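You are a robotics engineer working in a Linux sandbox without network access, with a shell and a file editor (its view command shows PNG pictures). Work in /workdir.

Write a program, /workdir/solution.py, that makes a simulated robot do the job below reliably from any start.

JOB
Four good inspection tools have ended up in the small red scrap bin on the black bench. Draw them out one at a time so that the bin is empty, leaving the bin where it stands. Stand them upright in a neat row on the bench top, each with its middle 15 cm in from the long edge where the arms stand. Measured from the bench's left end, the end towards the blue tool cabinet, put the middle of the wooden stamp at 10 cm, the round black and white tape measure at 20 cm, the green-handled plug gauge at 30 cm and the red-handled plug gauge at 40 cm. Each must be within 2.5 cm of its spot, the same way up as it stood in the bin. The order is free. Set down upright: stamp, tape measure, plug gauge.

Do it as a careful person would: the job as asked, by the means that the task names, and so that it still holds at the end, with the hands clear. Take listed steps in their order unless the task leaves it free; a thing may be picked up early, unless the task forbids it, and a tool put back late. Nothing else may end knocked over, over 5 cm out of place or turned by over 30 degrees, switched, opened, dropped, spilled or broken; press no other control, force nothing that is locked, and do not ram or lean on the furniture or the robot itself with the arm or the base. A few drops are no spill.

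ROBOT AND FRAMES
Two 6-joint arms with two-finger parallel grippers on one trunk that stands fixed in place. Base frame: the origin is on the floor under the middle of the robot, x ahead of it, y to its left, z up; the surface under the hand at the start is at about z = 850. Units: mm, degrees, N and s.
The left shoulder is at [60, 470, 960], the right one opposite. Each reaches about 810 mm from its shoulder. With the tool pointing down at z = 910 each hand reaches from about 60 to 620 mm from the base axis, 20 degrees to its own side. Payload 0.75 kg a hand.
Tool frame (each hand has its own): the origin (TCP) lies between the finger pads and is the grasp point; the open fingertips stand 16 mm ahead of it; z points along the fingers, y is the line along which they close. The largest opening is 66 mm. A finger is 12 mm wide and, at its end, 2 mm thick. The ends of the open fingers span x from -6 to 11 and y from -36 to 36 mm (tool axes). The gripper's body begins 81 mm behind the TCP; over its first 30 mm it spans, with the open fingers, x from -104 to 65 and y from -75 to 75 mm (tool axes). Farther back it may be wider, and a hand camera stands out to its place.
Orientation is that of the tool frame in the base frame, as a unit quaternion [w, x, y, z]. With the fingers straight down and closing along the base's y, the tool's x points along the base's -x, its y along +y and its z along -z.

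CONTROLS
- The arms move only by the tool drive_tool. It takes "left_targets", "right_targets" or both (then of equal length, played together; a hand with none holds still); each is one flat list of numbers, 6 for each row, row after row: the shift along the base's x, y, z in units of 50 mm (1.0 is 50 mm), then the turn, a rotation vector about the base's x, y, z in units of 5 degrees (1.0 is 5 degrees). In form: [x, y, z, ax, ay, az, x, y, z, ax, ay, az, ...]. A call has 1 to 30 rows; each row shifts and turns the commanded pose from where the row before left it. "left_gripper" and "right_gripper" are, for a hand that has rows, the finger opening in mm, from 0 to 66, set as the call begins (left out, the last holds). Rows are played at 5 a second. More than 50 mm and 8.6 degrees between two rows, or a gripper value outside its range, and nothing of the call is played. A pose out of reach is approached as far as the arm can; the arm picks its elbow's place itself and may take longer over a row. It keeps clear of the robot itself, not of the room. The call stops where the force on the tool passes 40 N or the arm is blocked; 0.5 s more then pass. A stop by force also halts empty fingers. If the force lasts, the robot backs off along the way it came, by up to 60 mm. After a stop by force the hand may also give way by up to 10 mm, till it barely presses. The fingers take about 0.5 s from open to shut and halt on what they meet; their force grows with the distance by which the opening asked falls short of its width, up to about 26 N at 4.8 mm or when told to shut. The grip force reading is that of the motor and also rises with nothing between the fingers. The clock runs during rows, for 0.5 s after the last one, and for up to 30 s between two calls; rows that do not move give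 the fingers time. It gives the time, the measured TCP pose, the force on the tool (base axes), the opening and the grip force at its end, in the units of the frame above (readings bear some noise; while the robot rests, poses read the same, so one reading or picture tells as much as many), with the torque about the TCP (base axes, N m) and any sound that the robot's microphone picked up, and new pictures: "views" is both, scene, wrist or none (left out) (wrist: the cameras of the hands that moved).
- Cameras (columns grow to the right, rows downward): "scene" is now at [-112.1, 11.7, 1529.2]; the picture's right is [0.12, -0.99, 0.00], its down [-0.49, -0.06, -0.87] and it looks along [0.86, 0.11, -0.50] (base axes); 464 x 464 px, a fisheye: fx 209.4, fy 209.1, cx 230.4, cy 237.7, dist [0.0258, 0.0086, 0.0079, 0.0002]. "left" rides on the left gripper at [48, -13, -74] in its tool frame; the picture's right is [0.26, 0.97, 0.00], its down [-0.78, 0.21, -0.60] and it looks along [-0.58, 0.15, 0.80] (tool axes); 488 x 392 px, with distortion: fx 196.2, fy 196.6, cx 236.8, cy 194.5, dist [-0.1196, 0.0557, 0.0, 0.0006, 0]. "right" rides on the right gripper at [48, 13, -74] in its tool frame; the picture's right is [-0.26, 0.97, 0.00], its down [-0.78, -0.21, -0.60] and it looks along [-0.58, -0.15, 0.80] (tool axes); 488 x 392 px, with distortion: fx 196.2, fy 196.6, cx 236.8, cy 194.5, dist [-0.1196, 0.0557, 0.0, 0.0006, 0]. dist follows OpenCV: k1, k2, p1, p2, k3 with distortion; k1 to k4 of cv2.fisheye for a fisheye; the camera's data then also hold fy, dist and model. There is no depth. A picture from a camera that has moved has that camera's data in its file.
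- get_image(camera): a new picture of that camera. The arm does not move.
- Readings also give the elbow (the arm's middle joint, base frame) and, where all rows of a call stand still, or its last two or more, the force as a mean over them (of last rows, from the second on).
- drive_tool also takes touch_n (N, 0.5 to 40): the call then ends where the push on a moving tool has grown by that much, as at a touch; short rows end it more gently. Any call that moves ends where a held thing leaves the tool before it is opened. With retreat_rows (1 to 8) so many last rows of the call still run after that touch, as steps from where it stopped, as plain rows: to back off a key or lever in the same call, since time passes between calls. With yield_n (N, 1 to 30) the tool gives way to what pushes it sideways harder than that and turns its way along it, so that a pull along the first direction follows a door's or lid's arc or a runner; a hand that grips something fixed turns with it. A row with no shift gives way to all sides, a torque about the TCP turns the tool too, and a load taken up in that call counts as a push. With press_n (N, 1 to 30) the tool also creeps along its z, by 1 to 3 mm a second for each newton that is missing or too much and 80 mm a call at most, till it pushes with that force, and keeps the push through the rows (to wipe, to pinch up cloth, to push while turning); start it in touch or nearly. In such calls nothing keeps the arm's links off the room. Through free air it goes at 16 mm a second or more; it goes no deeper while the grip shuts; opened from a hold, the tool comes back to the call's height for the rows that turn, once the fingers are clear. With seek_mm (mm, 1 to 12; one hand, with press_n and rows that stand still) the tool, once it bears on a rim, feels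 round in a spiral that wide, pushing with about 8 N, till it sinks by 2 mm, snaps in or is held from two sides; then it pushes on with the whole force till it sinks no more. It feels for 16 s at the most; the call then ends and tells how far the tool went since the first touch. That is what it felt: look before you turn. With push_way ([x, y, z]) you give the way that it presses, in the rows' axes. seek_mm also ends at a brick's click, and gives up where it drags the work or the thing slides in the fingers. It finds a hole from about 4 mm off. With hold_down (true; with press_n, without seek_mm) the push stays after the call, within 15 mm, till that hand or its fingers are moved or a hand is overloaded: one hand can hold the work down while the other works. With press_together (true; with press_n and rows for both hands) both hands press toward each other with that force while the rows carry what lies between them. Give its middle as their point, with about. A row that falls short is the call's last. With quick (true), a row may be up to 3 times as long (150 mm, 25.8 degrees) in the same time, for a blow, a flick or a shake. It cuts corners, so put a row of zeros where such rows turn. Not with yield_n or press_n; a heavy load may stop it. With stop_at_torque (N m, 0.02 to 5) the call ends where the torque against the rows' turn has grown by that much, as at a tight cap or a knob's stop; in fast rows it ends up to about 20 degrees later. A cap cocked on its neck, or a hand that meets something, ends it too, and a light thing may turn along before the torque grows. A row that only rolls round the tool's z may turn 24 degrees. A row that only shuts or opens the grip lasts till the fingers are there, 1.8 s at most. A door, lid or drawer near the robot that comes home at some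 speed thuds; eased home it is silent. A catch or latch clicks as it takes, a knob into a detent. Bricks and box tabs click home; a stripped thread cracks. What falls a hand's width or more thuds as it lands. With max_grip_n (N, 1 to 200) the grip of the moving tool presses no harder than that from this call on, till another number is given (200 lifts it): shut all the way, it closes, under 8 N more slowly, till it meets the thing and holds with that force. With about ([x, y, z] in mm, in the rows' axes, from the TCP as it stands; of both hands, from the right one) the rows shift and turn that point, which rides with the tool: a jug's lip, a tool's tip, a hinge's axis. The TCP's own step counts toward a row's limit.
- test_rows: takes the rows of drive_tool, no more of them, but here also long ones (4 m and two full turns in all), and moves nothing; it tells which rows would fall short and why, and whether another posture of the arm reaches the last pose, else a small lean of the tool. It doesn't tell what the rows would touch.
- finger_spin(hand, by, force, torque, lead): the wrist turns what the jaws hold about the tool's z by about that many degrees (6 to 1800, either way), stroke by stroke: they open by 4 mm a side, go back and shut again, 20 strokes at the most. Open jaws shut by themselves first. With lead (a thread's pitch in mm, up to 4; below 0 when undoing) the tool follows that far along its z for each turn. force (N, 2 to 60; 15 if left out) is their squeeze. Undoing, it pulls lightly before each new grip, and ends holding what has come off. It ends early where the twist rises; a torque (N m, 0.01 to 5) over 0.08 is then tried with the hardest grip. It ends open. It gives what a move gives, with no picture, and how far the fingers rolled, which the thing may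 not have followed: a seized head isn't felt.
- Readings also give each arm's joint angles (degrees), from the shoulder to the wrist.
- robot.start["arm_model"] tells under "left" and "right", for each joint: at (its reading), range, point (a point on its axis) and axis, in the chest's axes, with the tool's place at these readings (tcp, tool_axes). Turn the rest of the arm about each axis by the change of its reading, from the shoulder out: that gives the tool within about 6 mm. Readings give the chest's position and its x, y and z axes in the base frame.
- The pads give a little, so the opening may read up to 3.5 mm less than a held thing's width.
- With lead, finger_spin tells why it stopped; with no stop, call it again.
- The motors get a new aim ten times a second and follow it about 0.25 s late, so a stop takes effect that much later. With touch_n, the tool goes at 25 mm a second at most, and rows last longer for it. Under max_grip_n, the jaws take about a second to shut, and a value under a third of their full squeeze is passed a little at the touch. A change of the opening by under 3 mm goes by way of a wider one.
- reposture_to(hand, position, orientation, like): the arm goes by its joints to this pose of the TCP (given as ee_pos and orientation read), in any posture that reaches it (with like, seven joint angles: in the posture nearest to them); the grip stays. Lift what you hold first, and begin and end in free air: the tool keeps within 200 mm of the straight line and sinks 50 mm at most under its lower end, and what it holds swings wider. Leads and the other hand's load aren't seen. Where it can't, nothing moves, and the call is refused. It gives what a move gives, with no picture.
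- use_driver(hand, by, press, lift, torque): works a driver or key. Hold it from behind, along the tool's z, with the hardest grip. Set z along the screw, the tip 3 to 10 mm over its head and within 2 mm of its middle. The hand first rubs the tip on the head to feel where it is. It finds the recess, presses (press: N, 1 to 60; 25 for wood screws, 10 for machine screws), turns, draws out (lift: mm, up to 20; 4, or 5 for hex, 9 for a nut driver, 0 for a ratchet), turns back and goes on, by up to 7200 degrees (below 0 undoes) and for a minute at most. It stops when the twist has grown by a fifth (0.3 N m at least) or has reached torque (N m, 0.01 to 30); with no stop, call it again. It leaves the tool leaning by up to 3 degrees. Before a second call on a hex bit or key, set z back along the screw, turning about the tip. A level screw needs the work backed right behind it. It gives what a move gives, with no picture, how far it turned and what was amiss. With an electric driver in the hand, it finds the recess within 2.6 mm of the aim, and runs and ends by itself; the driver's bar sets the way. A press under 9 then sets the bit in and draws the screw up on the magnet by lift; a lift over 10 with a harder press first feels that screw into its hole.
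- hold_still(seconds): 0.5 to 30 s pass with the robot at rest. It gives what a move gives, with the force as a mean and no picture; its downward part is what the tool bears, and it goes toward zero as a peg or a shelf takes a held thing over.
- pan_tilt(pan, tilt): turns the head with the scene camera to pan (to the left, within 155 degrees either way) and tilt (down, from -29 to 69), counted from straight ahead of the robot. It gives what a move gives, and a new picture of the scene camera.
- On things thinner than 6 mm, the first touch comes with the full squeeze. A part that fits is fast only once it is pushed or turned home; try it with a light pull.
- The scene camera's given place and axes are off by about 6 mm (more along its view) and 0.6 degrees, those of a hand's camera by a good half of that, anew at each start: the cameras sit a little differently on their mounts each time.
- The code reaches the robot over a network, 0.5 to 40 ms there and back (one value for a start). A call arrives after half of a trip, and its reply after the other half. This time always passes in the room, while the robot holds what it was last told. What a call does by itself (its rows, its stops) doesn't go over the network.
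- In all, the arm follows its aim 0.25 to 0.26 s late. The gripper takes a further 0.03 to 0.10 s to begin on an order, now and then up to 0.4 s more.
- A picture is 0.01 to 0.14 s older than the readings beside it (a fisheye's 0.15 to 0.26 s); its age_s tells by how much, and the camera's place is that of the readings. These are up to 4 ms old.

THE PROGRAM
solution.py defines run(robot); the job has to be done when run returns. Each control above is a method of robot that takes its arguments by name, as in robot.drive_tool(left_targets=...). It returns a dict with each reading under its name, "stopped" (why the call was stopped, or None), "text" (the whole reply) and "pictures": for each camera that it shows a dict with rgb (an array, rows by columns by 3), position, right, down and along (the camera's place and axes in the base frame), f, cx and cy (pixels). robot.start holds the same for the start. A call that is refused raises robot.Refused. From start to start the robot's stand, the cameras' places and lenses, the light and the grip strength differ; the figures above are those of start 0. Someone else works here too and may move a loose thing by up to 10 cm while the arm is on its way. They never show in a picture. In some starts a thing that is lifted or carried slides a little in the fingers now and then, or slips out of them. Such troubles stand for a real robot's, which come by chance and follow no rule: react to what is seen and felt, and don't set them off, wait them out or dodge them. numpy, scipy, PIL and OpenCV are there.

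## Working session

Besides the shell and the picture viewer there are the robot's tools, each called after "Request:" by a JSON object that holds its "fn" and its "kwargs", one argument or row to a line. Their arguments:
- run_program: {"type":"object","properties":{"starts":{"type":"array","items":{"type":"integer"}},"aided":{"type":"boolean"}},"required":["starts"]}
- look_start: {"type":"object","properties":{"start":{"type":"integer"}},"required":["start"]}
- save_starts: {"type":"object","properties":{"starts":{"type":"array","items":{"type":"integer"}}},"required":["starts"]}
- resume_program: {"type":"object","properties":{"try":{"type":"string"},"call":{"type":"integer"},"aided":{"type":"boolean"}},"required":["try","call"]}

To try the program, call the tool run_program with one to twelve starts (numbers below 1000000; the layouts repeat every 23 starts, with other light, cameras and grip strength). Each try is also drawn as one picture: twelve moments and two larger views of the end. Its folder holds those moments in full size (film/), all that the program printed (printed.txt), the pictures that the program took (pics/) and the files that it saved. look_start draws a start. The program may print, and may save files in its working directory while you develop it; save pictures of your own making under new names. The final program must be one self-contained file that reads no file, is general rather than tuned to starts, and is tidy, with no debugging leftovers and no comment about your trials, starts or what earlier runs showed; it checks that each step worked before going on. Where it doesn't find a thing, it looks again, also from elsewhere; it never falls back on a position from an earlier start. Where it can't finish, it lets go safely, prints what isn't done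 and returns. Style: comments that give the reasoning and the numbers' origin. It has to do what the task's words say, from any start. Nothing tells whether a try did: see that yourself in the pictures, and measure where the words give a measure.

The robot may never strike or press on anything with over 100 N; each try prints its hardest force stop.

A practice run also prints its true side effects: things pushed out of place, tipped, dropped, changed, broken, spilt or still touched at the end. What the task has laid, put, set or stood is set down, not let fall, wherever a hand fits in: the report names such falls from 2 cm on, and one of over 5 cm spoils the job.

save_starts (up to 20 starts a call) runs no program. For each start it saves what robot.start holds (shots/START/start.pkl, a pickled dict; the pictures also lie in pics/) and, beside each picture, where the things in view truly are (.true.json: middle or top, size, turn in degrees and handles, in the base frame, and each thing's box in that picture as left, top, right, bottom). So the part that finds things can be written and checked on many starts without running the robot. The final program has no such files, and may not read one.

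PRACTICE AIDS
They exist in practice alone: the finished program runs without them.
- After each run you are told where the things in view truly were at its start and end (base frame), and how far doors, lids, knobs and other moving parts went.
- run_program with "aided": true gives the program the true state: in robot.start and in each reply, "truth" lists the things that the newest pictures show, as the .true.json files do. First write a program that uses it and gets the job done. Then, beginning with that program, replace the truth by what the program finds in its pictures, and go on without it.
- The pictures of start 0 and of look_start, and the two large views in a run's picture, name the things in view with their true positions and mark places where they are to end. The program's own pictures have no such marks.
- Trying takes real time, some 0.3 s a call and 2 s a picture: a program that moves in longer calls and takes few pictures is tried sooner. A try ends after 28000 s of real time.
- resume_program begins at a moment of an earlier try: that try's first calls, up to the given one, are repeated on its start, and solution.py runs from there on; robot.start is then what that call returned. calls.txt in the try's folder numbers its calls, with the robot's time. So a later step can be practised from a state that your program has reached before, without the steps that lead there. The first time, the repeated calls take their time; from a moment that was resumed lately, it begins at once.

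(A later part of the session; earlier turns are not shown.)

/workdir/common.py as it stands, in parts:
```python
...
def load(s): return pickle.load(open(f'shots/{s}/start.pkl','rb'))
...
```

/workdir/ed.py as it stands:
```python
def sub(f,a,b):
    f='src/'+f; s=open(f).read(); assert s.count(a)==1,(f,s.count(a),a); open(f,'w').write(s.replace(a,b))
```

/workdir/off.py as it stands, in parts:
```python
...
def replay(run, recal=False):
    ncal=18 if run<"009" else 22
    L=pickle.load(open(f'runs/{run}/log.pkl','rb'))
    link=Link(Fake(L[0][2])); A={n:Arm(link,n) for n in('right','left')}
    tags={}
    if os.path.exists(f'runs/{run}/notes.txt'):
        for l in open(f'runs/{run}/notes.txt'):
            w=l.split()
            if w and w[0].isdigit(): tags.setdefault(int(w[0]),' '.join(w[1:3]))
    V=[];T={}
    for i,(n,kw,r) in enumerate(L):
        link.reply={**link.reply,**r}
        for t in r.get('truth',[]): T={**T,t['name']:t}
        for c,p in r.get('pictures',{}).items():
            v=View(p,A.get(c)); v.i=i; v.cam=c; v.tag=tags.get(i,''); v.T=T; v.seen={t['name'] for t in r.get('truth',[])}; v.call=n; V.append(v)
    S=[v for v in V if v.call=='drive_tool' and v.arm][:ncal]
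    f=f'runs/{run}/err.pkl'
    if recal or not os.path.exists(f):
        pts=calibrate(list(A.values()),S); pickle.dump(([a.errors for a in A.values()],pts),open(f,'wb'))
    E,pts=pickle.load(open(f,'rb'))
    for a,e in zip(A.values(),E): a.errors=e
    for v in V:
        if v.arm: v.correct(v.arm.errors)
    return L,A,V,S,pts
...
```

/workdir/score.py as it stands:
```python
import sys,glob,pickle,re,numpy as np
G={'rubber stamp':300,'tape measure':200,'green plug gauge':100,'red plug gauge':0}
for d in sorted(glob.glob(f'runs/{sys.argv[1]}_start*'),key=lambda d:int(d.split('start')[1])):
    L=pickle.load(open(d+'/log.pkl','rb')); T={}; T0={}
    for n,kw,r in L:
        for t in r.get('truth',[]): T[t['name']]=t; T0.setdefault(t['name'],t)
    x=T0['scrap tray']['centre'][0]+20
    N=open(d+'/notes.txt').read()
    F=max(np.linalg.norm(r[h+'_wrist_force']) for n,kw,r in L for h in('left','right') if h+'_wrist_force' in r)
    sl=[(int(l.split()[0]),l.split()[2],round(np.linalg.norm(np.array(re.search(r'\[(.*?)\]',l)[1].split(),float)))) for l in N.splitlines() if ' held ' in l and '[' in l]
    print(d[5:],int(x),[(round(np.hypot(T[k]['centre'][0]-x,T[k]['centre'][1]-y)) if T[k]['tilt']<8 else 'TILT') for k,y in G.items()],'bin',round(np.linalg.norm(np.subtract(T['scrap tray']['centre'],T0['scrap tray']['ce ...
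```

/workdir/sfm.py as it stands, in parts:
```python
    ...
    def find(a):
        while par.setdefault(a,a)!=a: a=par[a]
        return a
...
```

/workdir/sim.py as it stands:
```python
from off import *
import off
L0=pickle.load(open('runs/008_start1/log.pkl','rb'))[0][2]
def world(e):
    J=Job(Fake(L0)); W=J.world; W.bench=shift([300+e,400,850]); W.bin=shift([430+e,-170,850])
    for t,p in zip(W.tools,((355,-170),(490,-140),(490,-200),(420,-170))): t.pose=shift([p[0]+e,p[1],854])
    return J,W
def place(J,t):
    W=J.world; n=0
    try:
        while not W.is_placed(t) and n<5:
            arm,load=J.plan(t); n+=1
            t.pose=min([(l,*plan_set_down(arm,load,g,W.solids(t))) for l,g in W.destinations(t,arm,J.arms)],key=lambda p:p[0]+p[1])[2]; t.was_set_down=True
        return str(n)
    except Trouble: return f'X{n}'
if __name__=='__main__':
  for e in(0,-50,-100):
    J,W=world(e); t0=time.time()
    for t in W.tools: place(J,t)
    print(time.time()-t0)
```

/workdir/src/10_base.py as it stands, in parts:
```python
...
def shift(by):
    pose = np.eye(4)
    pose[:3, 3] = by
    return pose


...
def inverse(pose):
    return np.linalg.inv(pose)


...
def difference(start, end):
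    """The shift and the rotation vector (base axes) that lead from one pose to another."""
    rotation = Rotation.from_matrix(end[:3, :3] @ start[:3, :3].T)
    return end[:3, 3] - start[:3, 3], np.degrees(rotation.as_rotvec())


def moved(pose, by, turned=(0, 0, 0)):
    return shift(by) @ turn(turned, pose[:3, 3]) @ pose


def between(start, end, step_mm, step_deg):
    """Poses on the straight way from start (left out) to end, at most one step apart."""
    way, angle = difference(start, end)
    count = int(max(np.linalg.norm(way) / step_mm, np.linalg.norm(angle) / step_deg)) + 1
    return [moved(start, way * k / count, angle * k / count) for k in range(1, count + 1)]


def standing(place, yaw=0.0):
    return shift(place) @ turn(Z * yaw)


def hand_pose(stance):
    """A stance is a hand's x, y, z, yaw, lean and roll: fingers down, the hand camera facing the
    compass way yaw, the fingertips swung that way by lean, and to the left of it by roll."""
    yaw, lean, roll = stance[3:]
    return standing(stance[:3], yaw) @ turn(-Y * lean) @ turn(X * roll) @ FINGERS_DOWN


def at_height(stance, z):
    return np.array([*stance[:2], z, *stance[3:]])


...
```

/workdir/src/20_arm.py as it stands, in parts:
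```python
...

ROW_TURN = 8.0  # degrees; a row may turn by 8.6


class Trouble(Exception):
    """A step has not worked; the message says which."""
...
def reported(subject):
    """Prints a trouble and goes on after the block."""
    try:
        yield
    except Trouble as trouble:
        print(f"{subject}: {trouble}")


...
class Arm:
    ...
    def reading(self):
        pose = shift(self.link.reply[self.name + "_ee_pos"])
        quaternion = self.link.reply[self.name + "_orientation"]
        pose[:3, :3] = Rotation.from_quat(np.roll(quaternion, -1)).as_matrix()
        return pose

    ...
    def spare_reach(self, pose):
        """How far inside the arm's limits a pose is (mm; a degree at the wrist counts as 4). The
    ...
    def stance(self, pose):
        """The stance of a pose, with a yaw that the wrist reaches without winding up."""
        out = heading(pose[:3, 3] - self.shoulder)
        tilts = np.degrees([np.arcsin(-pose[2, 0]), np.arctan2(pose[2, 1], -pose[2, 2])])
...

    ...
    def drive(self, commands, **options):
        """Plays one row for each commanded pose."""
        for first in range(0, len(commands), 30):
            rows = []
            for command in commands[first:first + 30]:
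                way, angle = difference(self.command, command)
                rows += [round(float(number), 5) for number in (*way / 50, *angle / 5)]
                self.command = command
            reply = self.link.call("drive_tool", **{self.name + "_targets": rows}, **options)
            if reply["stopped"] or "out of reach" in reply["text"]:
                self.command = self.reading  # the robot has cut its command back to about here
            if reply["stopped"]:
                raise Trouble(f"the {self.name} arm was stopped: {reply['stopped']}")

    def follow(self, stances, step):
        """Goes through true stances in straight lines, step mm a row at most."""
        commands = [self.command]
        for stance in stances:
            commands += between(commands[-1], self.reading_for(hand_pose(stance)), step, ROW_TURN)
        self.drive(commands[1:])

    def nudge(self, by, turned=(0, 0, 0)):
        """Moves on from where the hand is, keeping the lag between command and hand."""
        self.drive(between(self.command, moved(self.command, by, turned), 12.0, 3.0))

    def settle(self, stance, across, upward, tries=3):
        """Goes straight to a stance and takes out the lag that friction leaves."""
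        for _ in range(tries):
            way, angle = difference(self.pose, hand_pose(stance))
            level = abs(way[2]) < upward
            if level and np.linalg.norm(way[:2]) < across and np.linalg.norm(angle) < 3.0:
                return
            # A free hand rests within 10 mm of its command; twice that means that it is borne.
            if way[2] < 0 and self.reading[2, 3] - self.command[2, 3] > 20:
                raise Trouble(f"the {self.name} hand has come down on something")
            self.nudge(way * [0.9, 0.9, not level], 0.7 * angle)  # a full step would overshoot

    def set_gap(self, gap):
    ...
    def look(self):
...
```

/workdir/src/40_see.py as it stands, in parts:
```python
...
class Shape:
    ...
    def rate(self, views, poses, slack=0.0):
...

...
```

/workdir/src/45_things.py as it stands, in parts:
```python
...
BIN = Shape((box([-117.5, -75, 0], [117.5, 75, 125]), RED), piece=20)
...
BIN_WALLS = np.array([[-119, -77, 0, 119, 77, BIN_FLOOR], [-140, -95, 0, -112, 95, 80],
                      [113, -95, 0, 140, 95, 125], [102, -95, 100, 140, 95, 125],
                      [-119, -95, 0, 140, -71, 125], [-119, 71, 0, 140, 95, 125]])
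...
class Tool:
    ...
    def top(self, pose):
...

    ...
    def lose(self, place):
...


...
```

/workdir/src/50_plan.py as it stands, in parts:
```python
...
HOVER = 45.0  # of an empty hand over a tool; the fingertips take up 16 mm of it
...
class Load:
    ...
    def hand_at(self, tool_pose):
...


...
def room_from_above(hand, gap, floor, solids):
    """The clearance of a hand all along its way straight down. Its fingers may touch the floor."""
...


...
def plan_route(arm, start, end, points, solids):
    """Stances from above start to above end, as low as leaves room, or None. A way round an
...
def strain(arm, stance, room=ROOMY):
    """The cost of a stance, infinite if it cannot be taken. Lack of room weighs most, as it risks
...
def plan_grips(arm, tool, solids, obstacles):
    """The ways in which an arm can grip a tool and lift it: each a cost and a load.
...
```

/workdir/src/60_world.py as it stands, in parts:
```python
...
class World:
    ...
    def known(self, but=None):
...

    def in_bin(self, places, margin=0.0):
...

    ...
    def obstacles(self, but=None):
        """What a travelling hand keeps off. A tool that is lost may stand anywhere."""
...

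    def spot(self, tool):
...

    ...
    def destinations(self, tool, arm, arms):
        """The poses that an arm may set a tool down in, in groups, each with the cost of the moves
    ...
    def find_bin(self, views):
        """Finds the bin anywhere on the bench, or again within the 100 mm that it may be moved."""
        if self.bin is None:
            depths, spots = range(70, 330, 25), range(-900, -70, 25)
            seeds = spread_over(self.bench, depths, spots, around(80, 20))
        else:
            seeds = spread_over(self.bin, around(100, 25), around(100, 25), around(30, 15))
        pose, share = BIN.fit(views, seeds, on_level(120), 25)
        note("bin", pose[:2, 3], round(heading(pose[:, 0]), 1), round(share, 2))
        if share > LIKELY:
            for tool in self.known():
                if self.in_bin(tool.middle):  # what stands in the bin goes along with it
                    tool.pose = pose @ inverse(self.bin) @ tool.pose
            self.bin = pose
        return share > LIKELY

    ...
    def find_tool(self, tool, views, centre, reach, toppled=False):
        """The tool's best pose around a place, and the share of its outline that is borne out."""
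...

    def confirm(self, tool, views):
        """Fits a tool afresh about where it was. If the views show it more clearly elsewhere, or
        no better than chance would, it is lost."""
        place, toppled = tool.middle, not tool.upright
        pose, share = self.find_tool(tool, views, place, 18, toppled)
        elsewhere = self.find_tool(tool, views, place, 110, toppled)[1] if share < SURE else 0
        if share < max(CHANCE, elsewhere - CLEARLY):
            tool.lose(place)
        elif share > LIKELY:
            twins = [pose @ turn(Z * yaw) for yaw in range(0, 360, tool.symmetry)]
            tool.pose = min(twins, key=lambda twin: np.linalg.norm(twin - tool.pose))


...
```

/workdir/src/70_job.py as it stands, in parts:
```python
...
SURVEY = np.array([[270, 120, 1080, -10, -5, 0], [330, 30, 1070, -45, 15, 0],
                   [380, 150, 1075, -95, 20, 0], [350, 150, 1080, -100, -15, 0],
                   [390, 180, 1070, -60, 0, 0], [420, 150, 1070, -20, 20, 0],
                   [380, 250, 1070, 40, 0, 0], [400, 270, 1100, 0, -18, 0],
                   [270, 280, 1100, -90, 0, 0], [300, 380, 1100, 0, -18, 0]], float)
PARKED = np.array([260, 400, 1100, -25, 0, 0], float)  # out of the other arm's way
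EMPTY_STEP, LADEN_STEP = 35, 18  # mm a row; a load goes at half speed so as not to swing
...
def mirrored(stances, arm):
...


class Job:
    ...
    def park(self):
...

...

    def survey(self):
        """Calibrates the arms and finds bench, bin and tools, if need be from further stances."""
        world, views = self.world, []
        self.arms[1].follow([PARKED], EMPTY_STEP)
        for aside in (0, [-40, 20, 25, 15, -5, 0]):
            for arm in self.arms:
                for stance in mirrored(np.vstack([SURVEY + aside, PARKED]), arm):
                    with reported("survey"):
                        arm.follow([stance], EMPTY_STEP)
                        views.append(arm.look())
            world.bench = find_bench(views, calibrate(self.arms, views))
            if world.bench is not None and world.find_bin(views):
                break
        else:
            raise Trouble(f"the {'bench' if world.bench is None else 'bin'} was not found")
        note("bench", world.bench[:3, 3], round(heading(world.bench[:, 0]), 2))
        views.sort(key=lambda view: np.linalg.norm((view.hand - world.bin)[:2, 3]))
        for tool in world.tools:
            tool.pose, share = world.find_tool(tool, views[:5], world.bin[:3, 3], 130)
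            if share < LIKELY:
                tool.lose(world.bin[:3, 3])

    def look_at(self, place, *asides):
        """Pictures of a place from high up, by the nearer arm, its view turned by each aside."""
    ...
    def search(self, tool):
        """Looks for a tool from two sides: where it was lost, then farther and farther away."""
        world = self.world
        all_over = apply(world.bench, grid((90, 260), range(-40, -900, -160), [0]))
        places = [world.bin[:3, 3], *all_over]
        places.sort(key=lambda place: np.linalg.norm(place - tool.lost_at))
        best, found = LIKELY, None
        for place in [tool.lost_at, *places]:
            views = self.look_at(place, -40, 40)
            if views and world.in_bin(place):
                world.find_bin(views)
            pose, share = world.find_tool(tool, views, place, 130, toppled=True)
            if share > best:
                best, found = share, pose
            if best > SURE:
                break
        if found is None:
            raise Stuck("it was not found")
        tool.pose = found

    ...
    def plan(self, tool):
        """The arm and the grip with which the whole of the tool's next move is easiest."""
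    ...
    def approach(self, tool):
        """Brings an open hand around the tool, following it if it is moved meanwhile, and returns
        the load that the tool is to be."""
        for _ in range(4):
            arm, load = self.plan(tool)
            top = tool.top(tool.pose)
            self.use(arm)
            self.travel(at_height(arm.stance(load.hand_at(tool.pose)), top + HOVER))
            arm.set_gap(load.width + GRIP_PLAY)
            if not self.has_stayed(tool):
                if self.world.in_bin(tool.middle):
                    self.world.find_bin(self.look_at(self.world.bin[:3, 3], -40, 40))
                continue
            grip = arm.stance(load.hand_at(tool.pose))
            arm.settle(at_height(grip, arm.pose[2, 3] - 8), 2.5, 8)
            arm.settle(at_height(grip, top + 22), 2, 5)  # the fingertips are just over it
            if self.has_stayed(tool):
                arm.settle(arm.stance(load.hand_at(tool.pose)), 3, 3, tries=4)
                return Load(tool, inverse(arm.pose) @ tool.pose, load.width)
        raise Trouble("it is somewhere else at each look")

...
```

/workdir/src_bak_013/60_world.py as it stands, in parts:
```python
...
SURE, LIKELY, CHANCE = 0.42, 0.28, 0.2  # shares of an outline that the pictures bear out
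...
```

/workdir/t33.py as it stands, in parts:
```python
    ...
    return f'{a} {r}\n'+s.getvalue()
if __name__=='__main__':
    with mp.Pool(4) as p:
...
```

```bash
cd /workdir; python score.py 014 | cut -c1-220; grep -v " held " runs/014_start39/notes.txt | head -90 | cut -c1-130
```

```text
014_start13 350 [1, 3, 3, 1] bin 0 F 36 t 679 [(166, 'tape', 21)]  [('54', 'stamp', ' no hand can get at it'), ('187', 'tape ', ' it is not where it should be'), ('196', 'tape ', ' it is not where it should be'), ('320',
014_start14 400 [1, 4, 4, 6] bin 0 F 28 t 541 []  [('48', 'stamp', ' it is not where it should be'), ('57', 'stamp', ' it is not where it should be'), ('66', 'stamp', ' it is not where it should be'), ('300', 'Done:', ' 
014_start23 450 [2, 4, 4, 4] bin 1 F 36 t 582 []  [('165', 'red p', ' it is not where it should be'), ('180', 'red p', ' no hand can get at it'), ('311', 'Done:', ' the bin is empty and the four')]
014_start26 450 [4, 4, 4, 3] bin 0 F 36 t 606 []  [('96', 'stamp', ' it is not where it should be'), ('140', 'green', ' no hand can get at it'), ('183', 'tape ', ' row 1 steps farther than a ro'), ('322', 'Done:', ' the 
014_start32 450 [5, 6, 1, 1] bin 0 F 34 t 1738 [(496, 'green', 14)]  [('111', 'green', ' no hand can get at it'), ('120', 'red p', ' no hand can get at it'), ('129', 'tape ', ' the right hand has come down '), ('146', 't
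014_start37 400 [6, 2, 3, 5] bin 0 F 30 t 658 []  [('99', 'stamp', ' it is not where it should be'), ('346', 'Done:', ' the bin is empty and the four')]
014_start38 350 [5, 4, 4, 5] bin 0 F 29 t 645 []  [('131', 'green', ' no hand can get at it'), ('134', 'red p', ' it is not where it should be'), ('148', 'red p', ' the right hand has come down '), ('210', 'tape ', ' the
014_start39 400 [3, 371, 4, 204] bin 0 F 30 t 2605 []  [('146', 'green', 'slip'), ('191', 'red p', ' it is not where it should be'), ('201', 'red p', ' the right hand has come down '), ('216', 'red p', ' no hand can get 
45 bin [ 374.2 -166.3] -0.4 0.47
45 bench [247.8 399.4 851.6] -0.01
45 found stamp 130 [ 300.6 -166.7  855.6] 2 0 0.52
45 found green 130 [ 435.3 -136.8  855.6] -14 0 0.44
45 found red p 130 [ 435.6 -196.5  855.6] 3 0 0.57
45 found tape  130 [ 365.1 -167.   855.6] 0 0 0.51
45 plan stamp right 29 [ 300.6 -166.7  907.6    1.9   -0.     0. ] 10 [322.7 -10.6 903.6  60.   -0.    0. ]
48 found stamp 18 [ 300.4 -166.1  855.6] -1 0 0.53
51 found stamp 18 [ 300.2 -166.4  855.6] -1 0 0.45
71 down stamp -0.8 5.5 26.1
76 found stamp 18 [323.3 -11.1 851.6] 61 0 0.58
76 plan stamp left 8 [323.3 -11.1 903.6 -74.5   5.   -0. ] 30 [397.7 299.4 903.6  45.    5.   -0. ]
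80 found stamp 18 [324.8 -12.4 851.6] 62 0 0.6
83 found stamp 18 [324.4 -12.4 851.6] 60 0 0.54
101 down stamp -3.9 5.4 25.1
106 found stamp 18 [399.1 299.8 851.6] 1 0 0.61
106 SHIFT green plug gauge [-28.1  13.8   0. ]
106 plan green right 58 [ 407.2 -123.   943.6   61.4   25.    -0. ] 9 [342.7  -0.6 939.6  15.   25.   -0. ]
110 found green 18 [ 435.5 -136.9  855.6] 5 0 0.54
116 bin [ 378.1 -166.1] -0.4 0.53
116 plan green right 140 [ 467.5 -150.6  951.6    0.2   15.     0. ] 3 [322.7 -10.6 947.6  60.   15.    0. ]
119 found green 18 [ 435.6 -137.   855.6] -26 0 0.33
119 found green 110 [ 435.2 -136.9  855.6] -2 0 0.34
125 bin [ 364.1 -166. ] -0.5 0.58
125 plan green right 49 [ 421.6 -136.9  943.6   59.1   15.     0. ] 9 [322.7 -10.6 939.6  60.   15.    0. ]
128 found green 18 [ 435.5 -136.7  855.6] 13 0 0.42
128 found green 110 [ 435.5 -136.5  855.6] 10 0 0.42
134 bin [ 361.  -165.9] -0.6 0.56
134 plan green right 68 [ 432.4 -136.9  943.6   13.3   40.     0. ] 6 [397.7  99.4 939.6  60.   40.    0. ]
137 found green 18 [ 434.9 -136.6  855.6] -11 0 0.66
140 found green 18 [ 434.8 -136.7  855.6] 14 0 0.66
155 found green 130 [418.7 -29.3 851.6] 7 0 0.55
155 plan green left 15 [418.7 -29.3 923.6 -53.   30.   -0. ] 40 [397.7  99.4 923.6 -45.   30.   -0. ]
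159 found green 18 [419.5 -32.1 851.6] 12 0 0.55
162 found green 18 [420.  -32.2 851.6] 10 0 0.5
182 down green -0.1 5.0 17.2
187 found green 18 [398.8  98.  851.6] 1 0 0.58
187 SHIFT red plug gauge [-75.8  -5.7   0. ]
187 plan red p right 15 [ 346.5 -202.2  927.6  -42.2   20.     0. ] 9 [397.7  -0.6 923.6  45.   20.    0. ]
191 found red p 18 [ 341.6 -178.3  855.6] 15 0 0.22
191 found red p 110 [ 438.4 -198.5  851.6] 4 0 0.55
191 PRINT red plug gauge: it is not where it should be
197 bin [ 376.7 -165.8] -0.2 0.61
197 found red p 130 [ 435.7 -197.2  855.6] 12 0 0.61
197 plan red p right 16 [ 435.7 -197.2  927.6  -48.1   20.    -0. ] 11 [397.7  -0.6 923.6  30.   20.   -0. ]
200 found red p 18 [ 435.3 -197.1  855.6] 2 0 0.45
201 PRINT red plug gauge: the right hand has come down on something
207 bin [ 373.5 -165.4] -0.6 0.61
207 found red p 130 [ 435.  -197.3  855.6] 10 0 0.44
207 SHIFT red plug gauge [-37.1 -20.2   0. ]
207 plan red p right 17 [ 397.9 -217.5  927.6  -50.    25.    -0. ] 10 [397.7  -0.6 923.6  60.   25.   -0. ]
210 found red p 18 [ 435.  -196.9  855.6] -3 0 0.55
216 bin [ 375.7 -166.2] -0.5 0.61
216 PRINT red plug gauge: no hand can get at it
216 plan tape  right 45 [ 366.7 -167.   888.6   89.4  -10.     0. ] 8 [322.7 -10.6 884.6 135.  -10.    0. ]
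219 found tape  18 [ 365.1 -167.7  855.6] -1 0 0.52
219 PRINT tape measure: the right hand has come down on something
225 bin [ 364.4 -165.9] -0.7 0.61
225 found tape  130 [ 365.5 -167.5  855.6] 0 0 0.49
225 plan tape  right 41 [ 365.5 -167.5  888.6  -90.5   -0.     0. ] 7 [322.7 -10.6 884.6  60.   -0.    0. ]
228 found tape  18 [ 365.1 -168.1  855.6] 0 0 0.52
228 PRINT tape measure: the right hand has come down on something
234 bin [ 364.6 -166.1] -0.6 0.61
234 found tape  130 [ 365.5 -167.3  855.6] -1 0 0.48
234 plan tape  right 43 [ 365.5 -167.3  888.6  -90.7   -0.     0. ] 7 [322.7 -10.6 884.6  60.   -0.    0. ]
237 found tape  18 [ 365.  -168.1  855.6] 0 0 0.53
237 PRINT tape measure: the right hand has come down on something
243 bin [ 364.8 -166. ] -0.7 0.6
243 found tape  130 [ 365.4 -167.4  855.6] -2 0 0.47
243 plan tape  right 46 [ 365.4 -167.4  888.6  -92.2  -10.    -0. ] 8 [322.7 -10.6 884.6 135.  -10.   -0. ]
246 found tape  18 [ 365.2 -167.9  855.6] 1 0 0.54
248 PRINT tape measure: the right hand has come down on something
256 bin [ 364.8 -166. ] -0.7 0.6
256 found tape  130 [ 365.5 -167.6  855.6] -2 0 0.46
256 plan tape  right 44 [ 365.5 -167.6  888.6  -91.8   -0.     0. ] 7 [322.7 -10.6 884.6  60.   -0.    0. ]
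259 found tape  18 [ 364.9 -168.3  855.6] 0 0 0.52
259 PRINT tape measure: the right hand has come down on something
265 bin [ 364.5 -166. ] -0.7 0.6
265 found tape  130 [ 365.3 -167.2  855.6] -1 0 0.46
265 plan tape  right 44 [ 365.3 -167.2  888.6  -90.6   -0.     0. ] 7 [322.7 -10.6 884.6  60.   -0.    0. ]
268 found tape  18 [ 365.  -167.4  855.6] 0 0 0.52
268 PRINT tape measure: the right hand has come down on something
274 bin [ 364.  -166.1] -0.5 0.59
274 found tape  130 [ 365.2 -167.4  855.6] -1 0 0.46
274 plan tape  right 44 [ 365.2 -167.4  888.6  -90.8   -0.     0. ] 7 [322.7 -10.6 884.6  60.   -0.    0. ]
277 found tape  18 [ 364.9 -167.8  855.6] 0 0 0.5
277 PRINT tape measure: the right hand has come down on something
283 bin [ 364.4 -166. ] -0.6 0.6
283 found tape  130 [ 365.3 -167.8  855.6] -1 0 0.44
283 plan tape  right 39 [ 365.3 -167.8  888.6  -90.9   -0.     0. ] 8 [322.7 -10.6 884.6  60.   -0.    0. ]
```

```bash
cd /workdir && cat > t36.py <<'EOF'
import sys,pickle,numpy as np
np.set_printoptions(precision=1,suppress=True,linewidth=200)
L=pickle.load(open(f'runs/{sys.argv[1]}/log.pkl','rb'))
show=set()
for a in sys.argv[2:]:
    lo,hi=map(int,a.split('-')); show|=set(range(lo,hi+1))
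C={h:np.array(L[0][2][h+'_ee_pos'],float) for h in('left','right')}
for i,(n,kw,r) in enumerate(L[1:],1):
    h='left' if 'left_targets' in kw else 'right'
    rows=np.reshape(kw[h+'_targets'],(-1,6)); C[h]+=rows[:,:3].sum(0)*50
    p=np.array(r[h+'_ee_pos']); odd=r['stopped'] or 'out of reach' in r['text']
    if i in show or odd: print(i,h[0],len(rows),rows[:,:3].sum(0)*50,'at',p,'lag',p-C[h],'F',np.array(r[h+'_wrist_force']),r[h+'_finger_gap'],(r['stopped'] or 'REACH')[:150] if odd else '')
    if odd: C[h]=p
EOF
python t36.py 014_start39 136-149 198-202 217-219; grep -n PRINT runs/014_start26/notes.txt; python t36.py 014_start26 180-184
```

```text
136 r 4 [0. 0. 0.] at [ 432.6 -125.5 1039. ] lag [-1.5  0.2  3.1] F [-0.9 -3.3  1.7] 31.0 
137 r 1 [0. 0. 0.] at [ 432.5 -125.5 1038.8] lag [-1.6  0.2  2.9] F [-1.8 -2.9  1.2] 31.0 
138 r 1 [ 2.9  1.1 -8. ] at [ 434.5 -123.1 1033.1] lag [-2.6  1.5  5.2] F [-0.2  1.4  6.4] 31.0 
139 r 3 [  1.   -1.  -33.8] at [ 435.5 -123.5  999.1] lag [-2.5  2.1  5. ] F [0.9 2.1 5.5] 31.0 
140 r 1 [0. 0. 0.] at [ 435.3 -123.8  998.4] lag [-2.7  1.8  4.3] F [0.6 1.5 5.9] 31.0 
141 r 5 [ -0.7   0.8 -48.5] at [ 435.4 -122.9  950. ] lag [-1.9  1.9  4.4] F [-0.1  2.1  5.1] 31.0 
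142 r 4 [0. 0. 0.] at [ 436.  -123.1  949.7] lag [-1.3  1.7  4.1] F [0.5 1.1 5.6] 15.2 
143 r 14 [  0.    0.  156.3] at [ 437.4 -120.2 1078.4] lag [  0.1   4.6 -23.5] F [ 0.7  1.5 -9.9] 15.2 
144 r 3 [ 2.4 -7.8 29.1] at [ 439.9 -125.5 1108.6] lag [  0.2   7.  -22.5] F [ 1.5  1.4 -9.1] 15.2 
145 r 1 [0. 0. 0.] at [ 440.  -125.6 1109.1] lag [  0.3   6.9 -22. ] F [  1.5   1.3 -10.2] 15.2 
146 r 23 [ -41.9  240.7 -143.8] at [ 416.8   -1.6 1007.1] lag [  19.  -109.8   19.9] F [10.4 17.7  0.1] 0.0 stopped in row 16 (right hand): the held thing left the tool; the commanded pose is now the measured one
147 r 4 [0. 0. 0.] at [ 416.8   -2.  1007.2] lag [ 0.  -0.4  0.1] F [10.  16.  -0.9] 0.0 
148 r 4 [0. 0. 0.] at [ 416.8   -2.5 1006.3] lag [ 0.  -0.9 -0.8] F [10.4 16.4  1.4] 9.9 
149 r 2 [ 0.   0.  17.8] at [ 416.8   -3.7 1019.5] lag [ 0.  -2.1 -5.4] F [-0.5  0.4 -7.9] 9.9 
198 r 20 [ 91.5  39.3 -32.9] at [ 441.7 -196.1 1052.3] lag [-1.8 -4.3 19.4] F [-11.2 -12.9  -7.4] 66.0 
199 r 4 [0. 0. 0.] at [ 441.8 -195.9 1052.3] lag [-1.7 -4.1 19.4] F [-6.3 -7.  -2.8] 31.0 
200 r 1 [0. 0. 0.] at [ 441.9 -195.9 1052.3] lag [-1.6 -4.1 19.4] F [-6.  -6.7 -2.9] 31.0 
201 r 1 [ 0.7  4.8 -8. ] at [ 442.4 -189.5 1048.6] lag [-1.8 -2.5 23.7] F [0.8 1.9 5.4] 31.0 
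202 r 8 [-30.9  -5.8  40.3] at [ 412.9 -195.2 1084.4] lag [-0.4 -2.4 19.1] F [-12.7 -10.8 -10.8] 31.0 
217 r 5 [ 31.4  50.9 -38.1] at [ 374.  -168.6 1048.4] lag [-0.6 -5.3 20.8] F [-10.3 -13.1  -7.5] 66.0 
218 r 4 [0. 0. 0.] at [ 374.9 -168.3 1048.8] lag [ 0.3 -5.  21.2] F [-7.4 -8.7 -3.1] 46.9 
219 r 1 [0. 0. 0.] at [ 374.9 -168.1 1048.8] lag [ 0.3 -4.8 21.2] F [-5.7 -6.2 -2.2] 46.9 
25:96 PRINT stamp: it is not where it should be
38:140 PRINT green plug gauge: no hand can get at it
51:183 PRINT tape measure: drive_tool was refused: row 1 steps farther than a row can; nothing moved
87:322 PRINT Done: the bin is empty and the four tools stand in their row.
180 r 2 [-2.8 -1.5 21.2] at [ 423.3 -175.5 1053.2] lag [  4.5   1.1 -22.6] F [ -0.1   0.2 -12.2] 31.6 
181 r 1 [-2.1 -1.3  6.9] at [ 421.8 -176.5 1066. ] lag [  5.1   1.5 -16.6] F [22.7 17.4  9.6] 31.6 
182 r 1 [0. 0. 0.] at [ 421.7 -176.5 1066. ] lag [  5.    1.5 -16.6] F [20.  14.8  4.7] 31.6 
183 r 30 [-68.7 145.9 -29.6] at [ 345.8  -33.1 1049.6] lag [-2.2 -1.1 -3.4] F [ -8.  -11.3  -6.2] 31.6 REACH
184 r 4 [0. 0. 0.] at [ 346.   -33.  1049.5] lag [ 0.2  0.1 -0.1] F [-6.4 -9.5 -4.5] 31.6 
```

```bash
cd /workdir && cat > t37.py <<'EOF'
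import sys,pickle,glob,numpy as np
np.set_printoptions(precision=1,suppress=True,linewidth=200)
for d in sorted(glob.glob('runs/01[34]_start*')):
    L=pickle.load(open(d+'/log.pkl','rb'))
    C={h:np.array(L[0][2][h+'_ee_pos'],float) for h in('left','right')}; ok={'left':1,'right':1}; lag=[]; reach=[]
    for i,(n,kw,r) in enumerate(L[1:],1):
        h='left' if 'left_targets' in kw else 'right'
        rows=np.reshape(kw[h+'_targets'],(-1,6)); C[h]+=rows[:,:3].sum(0)*50
        if 'out of reach' in r['text']: reach.append((i,h[0],len(rows)))
        if r['stopped'] or 'out of reach' in r['text']: ok[h]=0
        if ok[h] and r[h+'_grasp_force']<3: lag.append(np.array(r[h+'_ee_pos'])-C[h])
    lag=np.array(lag); print(d[5:],lag.min(0),lag.max(0),reach[:6])
L=pickle.load(open('runs/014_start26/log.pkl','rb')); t=L[183][2]['text']; k=t.find('out of reach'); print(t[max(0,k-200):k+300])
EOF
python t37.py; sed -n 44,56p runs/014_start26/notes.txt | cut -c1-130
```

```text
013_start25 [ -3.5  -3.8 -23.9] [ 4.6  5.6 10. ] []
013_start26 [ -3.6  -4.4 -27.8] [3.7 5.7 8.4] []
013_start27 [ -4.2  -3.7 -22.8] [4.2 6.9 9.8] []
013_start28 [ -3.6  -4.2 -28.7] [4.  6.5 6.9] []
013_start29 [ -3.5  -4.4 -23.7] [5.6 5.1 9.4] []
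013_start30 [ -4.5  -4.2 -30.4] [3.2 6.1 8.7] []
013_start31 [ -4.6  -5.5 -23.2] [3.9 4.1 7.1] []
013_start32 [ -4.3  -4.7 -23.9] [4.  4.9 7.6] []
013_start33 [ -4.1  -3.4 -24.2] [4.1 5.3 9.1] []
013_start34 [ -4.1  -4.5 -22.7] [3.8 5.1 9.6] []
013_start35 [ -4.   -4.3 -25.2] [5.7 4.1 7.2] []
013_start36 [ -3.6  -5.4 -24.8] [5.6 6.  9.7] []
014_start13 [ -4.7  -6.  -25.1] [4.2 5.4 8.2] []
014_start14 [ -6.4  -4.5 -19.5] [6.  4.  8.6] []
014_start23 [ -4.4  -4.1 -22. ] [5.3 4.5 7.8] [(210, 'r', 12)]
014_start26 [ -3.8  -4.9 -22.5] [ 4.8  4.1 26.7] [(183, 'r', 30)]
014_start32 [ -3.6  -5.4 -22.2] [10.4  5.8 27.8] []
014_start37 [ -4.4  -4.5 -20.7] [4.8 3.7 9.2] []
014_start38 [ -3.7  -4.8 -22.2] [ 7.4  6.7 28.8] []
014_start39 [ -3.3  -4.8 -22.4] [4.1 4.1 7.5] []
2]
right_wrist_torque: [0.34, -0.18, 0.04]
right_finger_gap: 31.6
right_grasp_force: 33.2
right_joint angles: [56.6, 48.1, 0.0, 15.6, 0.6, 119.1, 99.4]
right_elbow: [205.0, -250.2, 1115.9]
right hand out of reach, approached as far as the arm can: row 30 (row 30: the arm is stretched; short by 4.0 mm and 6.0 degrees)
right joints allow a turn about the tool's z of: [70.0, -270.0]
chest position: [-0.0, 0.1, 960.2]
chest axes: [[1.0, 0.0, 0.0], [0.0, 1.0, 0.0], [0.0, 0.0, 1.0]]
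head pan, tilt: [-
164 down red p 1.2 6.0 15.1
168 found red p 18 [453.7   5.8 848.6] -22 0 0.59
168 plan tape  right 66 [ 427.7 -166.3  897.6   89.4   -0.     0. ] 7 [359.6 -17.3 893.6 -74.4  -0.    0. ]
171 found tape  18 [ 425.4 -168.1  852.6] 1 0 0.45
176 found tape  18 [ 424.7 -168.   852.6] 2 0 0.42
182 held tape  [2.2 0.5 0.4] [0.9 0.  0.8] 0.33
183 !! None {'right hand out of reach, approached as far as the arm can': 'row 30 (row 30: the arm is stretched; short by 4.0 mm a
183 PRINT tape measure: drive_tool was refused: row 1 steps farther than a row can; nothing moved
185 held tape  [ 1.8 -1.2  0.5] [-0.9 -1.6  1.8] 0.22
187 held tape  [ 2.1 -0.7  0.2] [-1.1 -1.7  2.9] 0.24
197 down tape  0.3 5.7 31.6
202 found tape  18 [359.9 -17.5 848.6] -164 0 0.48
202 plan tape  left 15 [359.9 -17.5 881.6 -73.9  15.   -0. ] 14 [452.4 203.6 881.6 -89.4  15.   -0. ]
```

```bash
cd /workdir && for s in 13 14 23 26 32 37 38; do echo == $s; grep -E " bin |SHIFT|PRINT" runs/014_start$s/notes.txt | head -14 | cut -c1-70 | tr '\n' '|' | sed 's/  */ /g'; echo; done; python t36.py 014_start32 128-129 | head -4;  python t36.py 014_start38 147-148 | head -4
```

```text
== 13
45 bin [ 323.4 -173.3] -0.6 0.44|45 SHIFT stamp [ 37.9 -13.4 0. ]|54 bin [ 315.5 -172.6] -1.2 0.54|54 PRINT stamp: no hand can get at it|63 bin [ 324.3 -173.3] -0.8 0.53|72 bin [ 310.3 -173.3] -1.0 0.6|81 bin [ 313. -173.] -0.9 0.59|118 bin [ 309.9 -173. ] -0.8 0.57|154 bin [ 310.2 -173.1] -0.8 0.55|183 SHIFT tape measure [24.1 50.2 0. ]|187 PRINT tape measure: it is not where it should be|193 SHIFT tape measure [16. 55.1 0. ]|196 PRINT tape measure: it is not where it should be|251 bin [ 329.2 -173.7] -0.5 0.66|
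== 14
45 bin [ 381.3 -169.1] -0.1 0.47|45 SHIFT stamp [ 41.2 -52. 0. ]|48 PRINT stamp: it is not where it should be|54 bin [ 383.5 -167.7] 0.9 0.51|54 SHIFT stamp [-72.1 -8.7 0. ]|57 PRINT stamp: it is not where it should be|63 bin [ 384.2 -168.5] -0.2 0.5|63 SHIFT stamp [ 27.9 -87.2 0. ]|66 PRINT stamp: it is not where it should be|72 bin [ 382.9 -167. ] 0.6 0.54|300 PRINT Done: the bin is empty and the four tools stand in their row|
== 23
45 bin [ 430.3 -171.4] 0.0 0.43|161 SHIFT red plug gauge [-49.3 18.4 0. ]|165 PRINT red plug gauge: it is not where it should be|171 bin [ 419.2 -170.8] -0.1 0.5|171 SHIFT red plug gauge [-21.2 -23.9 0. ]|180 bin [ 432.3 -170.4] -0.0 0.47|180 PRINT red plug gauge: no hand can get at it|180 SHIFT tape measure [-30.6 17.3 0. ]|189 bin [ 413.3 -171.1] -0.1 0.52|198 bin [ 416.9 -171.5] -0.0 0.55|311 PRINT Done: the bin is empty and the four tools stand in their row|
== 26
45 bin [ 436. -167.2] 0.7 0.47|45 SHIFT stamp [ -4.1 -23.6 0. ]|54 bin [ 424. -166.2] 0.4 0.51|63 bin [ 423.4 -167.3] 0.6 0.58|92 SHIFT stamp [-45.1 82.4 0. ]|96 PRINT stamp: it is not where it should be|130 SHIFT green plug gauge [-19.9 -9.1 0. ]|140 bin [ 438.1 -166. ] 0.5 0.54|140 PRINT green plug gauge: no hand can get at it|183 PRINT tape measure: drive_tool was refused: row 1 steps farther th|322 PRINT Done: the bin is empty and the four tools stand in their row|
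== 32
45 bin [ 433.8 -171.6] 0.1 0.48|101 SHIFT green plug gauge [ -6.4 -31.1 0. ]|111 bin [ 433.8 -169.4] 0.4 0.53|111 PRINT green plug gauge: no hand can get at it|111 SHIFT red plug gauge [-43.7 9.4 0. ]|120 bin [ 433.4 -171.5] 0.1 0.57|120 PRINT red plug gauge: no hand can get at it|129 PRINT tape measure: the right hand has come down on something|137 bin [ 433.3 -171.1] 0.0 0.53|146 PRINT tape measure: the right hand has come down on something|154 bin [ 422.1 -171.1] 0.2 0.54|154 SHIFT tape measure [-19.8 -48.1 0. ]|157 PRINT tape measure: it is not where it should be|163 bin [ 435.7 -169.1] 0.6 0.56|
== 37
45 bin [ 383.3 -172.6] -0.0 0.48|45 SHIFT stamp [ 6.6 21.1 0. ]|54 bin [ 370.2 -172.2] -0.1 0.58|64 bin [ 369.2 -170.8] -0.3 0.48|95 SHIFT stamp [54.8 59. 0. ]|99 PRINT stamp: it is not where it should be|135 SHIFT green plug gauge [40.2 14.5 0. ]|145 bin [ 381.6 -171.8] 0.3 0.57|154 bin [ 371.9 -170.4] 0.2 0.52|163 bin [ 371.4 -171. ] -0.2 0.51|235 bin [ 369. -170.8] -0.4 0.5|271 bin [ 371.4 -170.7] -0.0 0.49|346 PRINT Done: the bin is empty and the four tools stand in their row|
== 38
45 bin [ 328.4 -177.4] -0.8 0.5|45 SHIFT stamp [-10.1 12.9 0. ]|54 bin [ 314. -176.9] -1.0 0.63|63 bin [ 313.5 -176.4] -1.1 0.55|121 SHIFT green plug gauge [-20.4 1.1 0. ]|131 bin [ 329.1 -177.1] -1.1 0.54|131 PRINT green plug gauge: no hand can get at it|131 SHIFT red plug gauge [ 1.1 -39. 0. ]|134 PRINT red plug gauge: it is not where it should be|140 bin [ 328.7 -175.7] -1.9 0.53|148 PRINT red plug gauge: the right hand has come down on something|156 bin [ 321.3 -175.7] -2.0 0.57|193 bin [ 314.7 -176.9] -1.4 0.59|202 bin [ 313.1 -176.4] -1.2 0.57|
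128 r 6 [  1.1   0.7 -60.1] at [ 423.5 -172.1  901. ] lag [ 4.3  2.7 15.3] F [ 2.4  2.3 14. ] 46.5 
129 r 2 [ -3.6  -2.7 -11.4] at [ 424.9 -172.1  900. ] lag [ 9.3  5.5 25.8] F [ 9.7  7.2 25.2] 46.5 
261 r 14 [  0.   0. 156.] at [ 414.9 -174.2  992.5] lag [  1.8   1.9 -40.3] F [8.  8.5 6.3] 0.0 stopped in row 14 (right hand): the held thing left the tool; the commanded pose is now the measured one
147 r 6 [ -0.1  -0.2 -64.3] at [ 385.4 -196.9  934.2] lag [ 2.3  3.6 18.1] F [ 5.9  6.4 19.4] 30.5 
148 r 2 [ -4.2  -2.2 -11.3] at [ 385.4 -197.4  933.7] lag [ 6.5  5.3 28.8] F [ 4.8  4.1 28.3] 30.5 
```

```bash
cd /workdir && cat > t38.py <<'EOF'
from sim import *
J,W=world(0)
for o in [W.bench,W.bin]+[t.pose for t in W.tools]: o[:3,3]+=[8,6,0]
for t in W.tools[:3]: t.pose=W.spot(t); t.was_set_down=True
t=W.tools[3]; arm=J.arms[0]
solids=W.solids(t,BIN_WALLS); obs=W.obstacles(t); out=W.solids(t)
G=sorted(plan_grips(arm,t,solids,obs),key=lambda g:g[0])[:8]
targets=W.destinations(t,arm,J.arms)[1][1]
for c,load in G:
    st=arm.stance(load.hand_at(t.pose)); hand=load.hand_at(t.pose)
    print(round(c),st,'room',[round(room_from_above(hand,47,854,[(W.bin,b[None])])) for b in BIN_WALLS])
    R=[]
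    for tg in targets:
        hand=load.hand_at(tg); s=arm.stance(hand); ab=at_height(s,t.top(tg)+HOVER)
        room=room_from_above(hand,59,850,out); k=strain(arm,ab,room)
        R.append((k,round(s[3]),round(arm.spare_reach(hand_pose(ab))),round(room),s))
    for r in sorted(R,key=lambda r:r[0])[:3]: print('     ',round(min(r[0],999)),r[1:4],plan_route(arm,st,r[4],load.points,obs) is not None)
EOF
python t38.py
```

```text
12 [ 428. -164.  887.   90.  -10.   -0.] room [17, 40, 48, 37, 21, 8]
      50 (135, 2, 5) True
      999 (90, -18, 12) True
      999 (105, -13, 13) True
14 [ 428. -164.  887.  -90.  -10.    0.] room [17, 40, 48, 37, 8, 21]
      50 (135, 2, 5) True
      999 (-90, 36, -16) True
      999 (-75, 30, -16) True
16 [ 428. -164.  893.   90.  -10.   -0.] room [23, 45, 48, 37, 23, 14]
      50 (135, 2, 5) True
      999 (90, -18, 12) True
      999 (105, -13, 15) True
17 [ 428. -164.  893.  -90.  -10.    0.] room [23, 45, 48, 37, 14, 23]
      50 (135, 2, 5) True
      999 (-90, 36, -10) True
      999 (-75, 30, -10) True
26 [ 428. -164.  887.   90.   -0.    0.] room [17, 47, 48, 37, 6, 8]
      12 (90, 8, 8) True
      50 (60, 8, 4) True
      53 (120, 8, 4) True
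27 [ 428. -164.  899.   90.   -0.    0.] room [29, 53, 48, 37, 8, 20]
      11 (90, 8, 8) True
      12 (-75, 8, 16) True
      12 (-90, 8, 16) True
27 [ 428. -164.  899.   90.  -10.   -0.] room [29, 50, 48, 37, 25, 15]
      20 (135, 2, 8) True
      37 (150, 11, 6) True
      75 (165, 19, 3) True
27 [ 428. -164.  899.  -90.  -10.    0.] room [29, 50, 48, 37, 15, 25]
      20 (135, 2, 8) True
      37 (150, 11, 6) True
      75 (165, 19, 3) True
```

```bash
cd /workdir && python - <<'EOF'
from ed import sub
sub('20_arm.py','''        for first in range(0, len(commands), 30):
            rows = []
            for command in commands[first:first + 30]:
                way, angle = difference(self.command, command)
                rows += [round(float(number), 5) for number in (*way / 50, *angle / 5)]
                self.command = command
''','''        while commands:
            commands = between(self.command, commands[0], ROW_SHIFT, ROW_TURN) + commands[1:]
            rows = []
            for command in commands[:ROWS_A_CALL]:
                way, angle = difference(self.command, command)
                rows += [round(float(number), 5) for number in (*way / 50, *angle / 5)]
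                self.command = command
            commands = commands[ROWS_A_CALL:]
''')
sub('20_arm.py','''ROW_TURN = 8.0  # degrees; a row may turn by 8.6
''','''ROWS_A_CALL, ROW_SHIFT, ROW_TURN = 30, 48.0, 8.0  # just inside the limits of drive_tool
LAG = 10.0  # friction lets a free hand rest this far above its command
''')
sub('20_arm.py','''        self.drive(commands[1:])
''','''        self.drive(commands[1:])
        # After a stop the command is known only roughly; here, in free air, the hand bounds it.
        self.command[2, 3] = max(self.command[2, 3], self.reading[2, 3] - LAG)
''')
sub('20_arm.py','''            # A free hand rests within 10 mm of its command; twice that means that it is borne.
            if way[2] < 0 and self.reading[2, 3] - self.command[2, 3] > 20:
                raise Trouble(f"the {self.name} hand has come down on something")
            self.nudge(way * [0.9, 0.9, not level], 0.7 * angle)  # a full step would overshoot
''','''            height = self.reading[2, 3]
            self.nudge(way * [0.9, 0.9, not level], 0.7 * angle)  # a full step would overshoot
            halted = way[2] < -upward and self.reading[2, 3] > height - 2
            if halted and self.reading[2, 3] - self.command[2, 3] > 2 * LAG:
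                raise Trouble(f"the {self.name} hand has come down on something")
''')
sub('60_world.py','''            for tool in self.known():
                if self.in_bin(tool.middle):  # what stands in the bin goes along with it
                    tool.pose = pose @ inverse(self.bin) @ tool.pose
''','')
sub('60_world.py','''    def confirm(self, tool, views):''','''    def find_in_bin(self, tools, views):
        """Finds tools that stand in the bin, from the views that look into it most steeply."""
        middle = self.bin[:3, 3]
        views = sorted(views, key=lambda view: np.linalg.norm(view.hand[:2, 3] - middle[:2]))[:5]
        for tool in tools:
            tool.lose(middle)
        for tool in tools:
            pose, share = self.find_tool(tool, views, middle, 130)
            if share > LIKELY:
                tool.pose = pose

    def confirm(self, tool, views):''')
sub('70_job.py','''    def survey(self):
        """Calibrates the arms and finds bench, bin and tools, if need be from further stances."""
        world, views = self.world, []
        self.arms[1].follow([PARKED], EMPTY_STEP)
        for aside in (0, [-40, 20, 25, 15, -5, 0]):
            for arm in self.arms:
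                for stance in mirrored(np.vstack([SURVEY + aside, PARKED]), arm):
                    with reported("survey"):
                        arm.follow([stance], EMPTY_STEP)
                        views.append(arm.look())
''','''    def look_all_over(self, stances):
        """Pictures by one hand after the other; each ends parked."""
        views = []
        for arm in self.arms:
            for stance in mirrored(np.vstack([stances, PARKED]), arm):
                with reported("survey"):
                    arm.follow([stance], EMPTY_STEP)
                    views.append(arm.look())
        return views

    def survey(self):
        """Calibrates the arms and finds bench, bin and tools, if need be from further stances."""
        world, views = self.world, []
        self.arms[1].follow([PARKED], EMPTY_STEP)
        for stances in (SURVEY, SURVEY + [-40, 20, 25, 15, -5, 0]):
            views += self.look_all_over(stances)
''')
sub('70_job.py','''        views.sort(key=lambda view: np.linalg.norm((view.hand - world.bin)[:2, 3]))
        for tool in world.tools:
            tool.pose, share = world.find_tool(tool, views[:5], world.bin[:3, 3], 130)
            if share < LIKELY:
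                tool.lose(world.bin[:3, 3])
''','''        world.find_in_bin(world.tools, views)

    def check_bin(self):
        """Finds the bin and what stands in it afresh, as it may have been moved. That takes views
        from all round: from close above, the ledge at its back passes for its rim."""
        world = self.world
        tools = [tool for tool in world.known() if tool.upright and world.in_bin(tool.middle)]
        self.park()
        views = self.look_all_over(SURVEY)
        if world.find_bin(views):
            world.find_in_bin(tools, views)
''')
sub('70_job.py','''            if views and world.in_bin(place):
                world.find_bin(views)
''','')
sub('70_job.py','''        world = self.world
        all_over =''','''        world = self.world
        if world.in_bin(tool.lost_at):
            self.check_bin()
        all_over =''')
sub('70_job.py','''                    self.world.find_bin(self.look_at(self.world.bin[:3, 3], -40, 40))
                continue
''','''                    self.check_bin()
                continue
''')
EOF
grep -n "def approach" -A28 src/70_job.py
```

```text
177:    def approach(self, tool):
178-        """Brings an open hand around the tool, following it if it is moved meanwhile, and returns
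179-        the load that the tool is to be."""
180-        for _ in range(4):
181-            arm, load = self.plan(tool)
182-            top = tool.top(tool.pose)
183-            self.use(arm)
184-            self.travel(at_height(arm.stance(load.hand_at(tool.pose)), top + HOVER))
185-            arm.set_gap(load.width + GRIP_PLAY)
186-            if not self.has_stayed(tool):
187-                if self.world.in_bin(tool.middle):
188-                    self.check_bin()
189-                continue
190-            grip = arm.stance(load.hand_at(tool.pose))
191-            arm.settle(at_height(grip, arm.pose[2, 3] - 8), 2.5, 8)
192-            arm.settle(at_height(grip, top + 22), 2, 5)  # the fingertips are just over it
193-            if self.has_stayed(tool):
194-                arm.settle(arm.stance(load.hand_at(tool.pose)), 3, 3, tries=4)
195-                return Load(tool, inverse(arm.pose) @ tool.pose, load.width)
196-        raise Trouble("it is somewhere else at each look")
197-
198-    def is_holding(self):
199-        # The pads give by 3.5 mm, and the fingers reach down to the neck of the stamp's knob.
200-        return 0.35 * self.load.width < self.arm.gap < self.load.width + 6
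201-
202-    def check_grip(self):
203-        if not self.is_holding():
204-            raise Trouble(f"it is not in the fingers, which are {self.arm.gap:.0f} mm apart")
205-
```

```bash
cd /workdir && python - <<'EOF'
from ed import sub
sub('70_job.py','''        for _ in range(4):
            arm, load = self.plan(tool)
''','''        in_bin = self.world.in_bin(tool.middle)
        for attempt in range(4):
            if attempt and in_bin:
                self.check_bin(but=tool)
            arm, load = self.plan(tool)
''')
sub('70_job.py','''                if self.world.in_bin(tool.middle):
                    self.check_bin()
''','')
sub('70_job.py','def check_bin(self):','def check_bin(self, but):')
sub('70_job.py','for tool in world.known() if tool.upright and','for tool in world.known(but) if tool.upright and')
sub('70_job.py','''            self.check_bin()
        all_over''','''            self.check_bin(but=tool)
        all_over''')
EOF
cat > t39.py <<'EOF'
from off import *
import multiprocessing as mp
def one(run):
    L,A,V,S,pts=replay(run)
    l=[x for x in open(f'runs/{run}/notes.txt') if ' bin ' in x or ' bench ' in x]
    import re
    n=[list(map(float,re.findall(r'-?\d+\.?\d*',x)))[1:] for x in l[:2]]
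    pose=standing([*n[0][:2],n[1][2]],n[0][2])
    xs=np.arange(-21,13,3); P=np.array([pose@shift(X*x) for x in xs])
    b,s=BIN.rate(S,P)
    return run+' '+' '.join(f'{100*v:3.0f}' for v in b/s)
if __name__=='__main__':
    runs=[d[5:] for d in sorted(glob.glob('runs/01[34]_start*'))]
    with mp.Pool(2) as p:
        for o in p.imap(one,runs): print(o,flush=True)
EOF
time python t39.py
```

```text
013_start25  32  33  35  36  38  38  43  46  40  36  34  31
013_start26  36  40  41  39  38  41  43  47  44  42  41  41
013_start27  32  33  36  37  37  40  42  46  37  34  32  29
013_start28  36  38  40  42  44  43  48  53  47  43  39  36
013_start29  29  32  33  31  32  35  36  37  35  33  32  33
013_start30  35  39  40  42  41  44  45  49  41  37  33  31
013_start31  33  35  36  36  39  39  42  44  41  37  36  35
013_start32  37  39  40  41  40  41  46  50  47  43  42  40
013_start33  34  37  39  40  39  44  44  48  41  37  34  31
013_start34  35  37  39  39  41  42  47  48  42  39  37  34
013_start35  34  36  37  37  36  39  41  45  43  40  39  38
013_start36  31  32  33  35  36  39  40  43  36  32  30  28
014_start13  30  33  34  36  36  39  40  44  38  35  32  28
014_start14  33  35  35  36  38  40  44  47  40  36  34  31
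014_start23  32  34  35  35  35  37  39  43  41  37  37  36
014_start26  37  40  41  39  39  42  43  47  45  42  41  41
014_start32  36  36  38  41  40  39  44  48  46  43  43  40
014_start37  33  35  37  38  40  40  43  48  42  39  35  32
014_start38  37  41  42  44  43  48  48  50  43  40  38  35
014_start39  34  35  38  40  41  41  42  47  43  39  38  35
real	5m0.154s
user	9m30.369s
sys	0m20.569s
```

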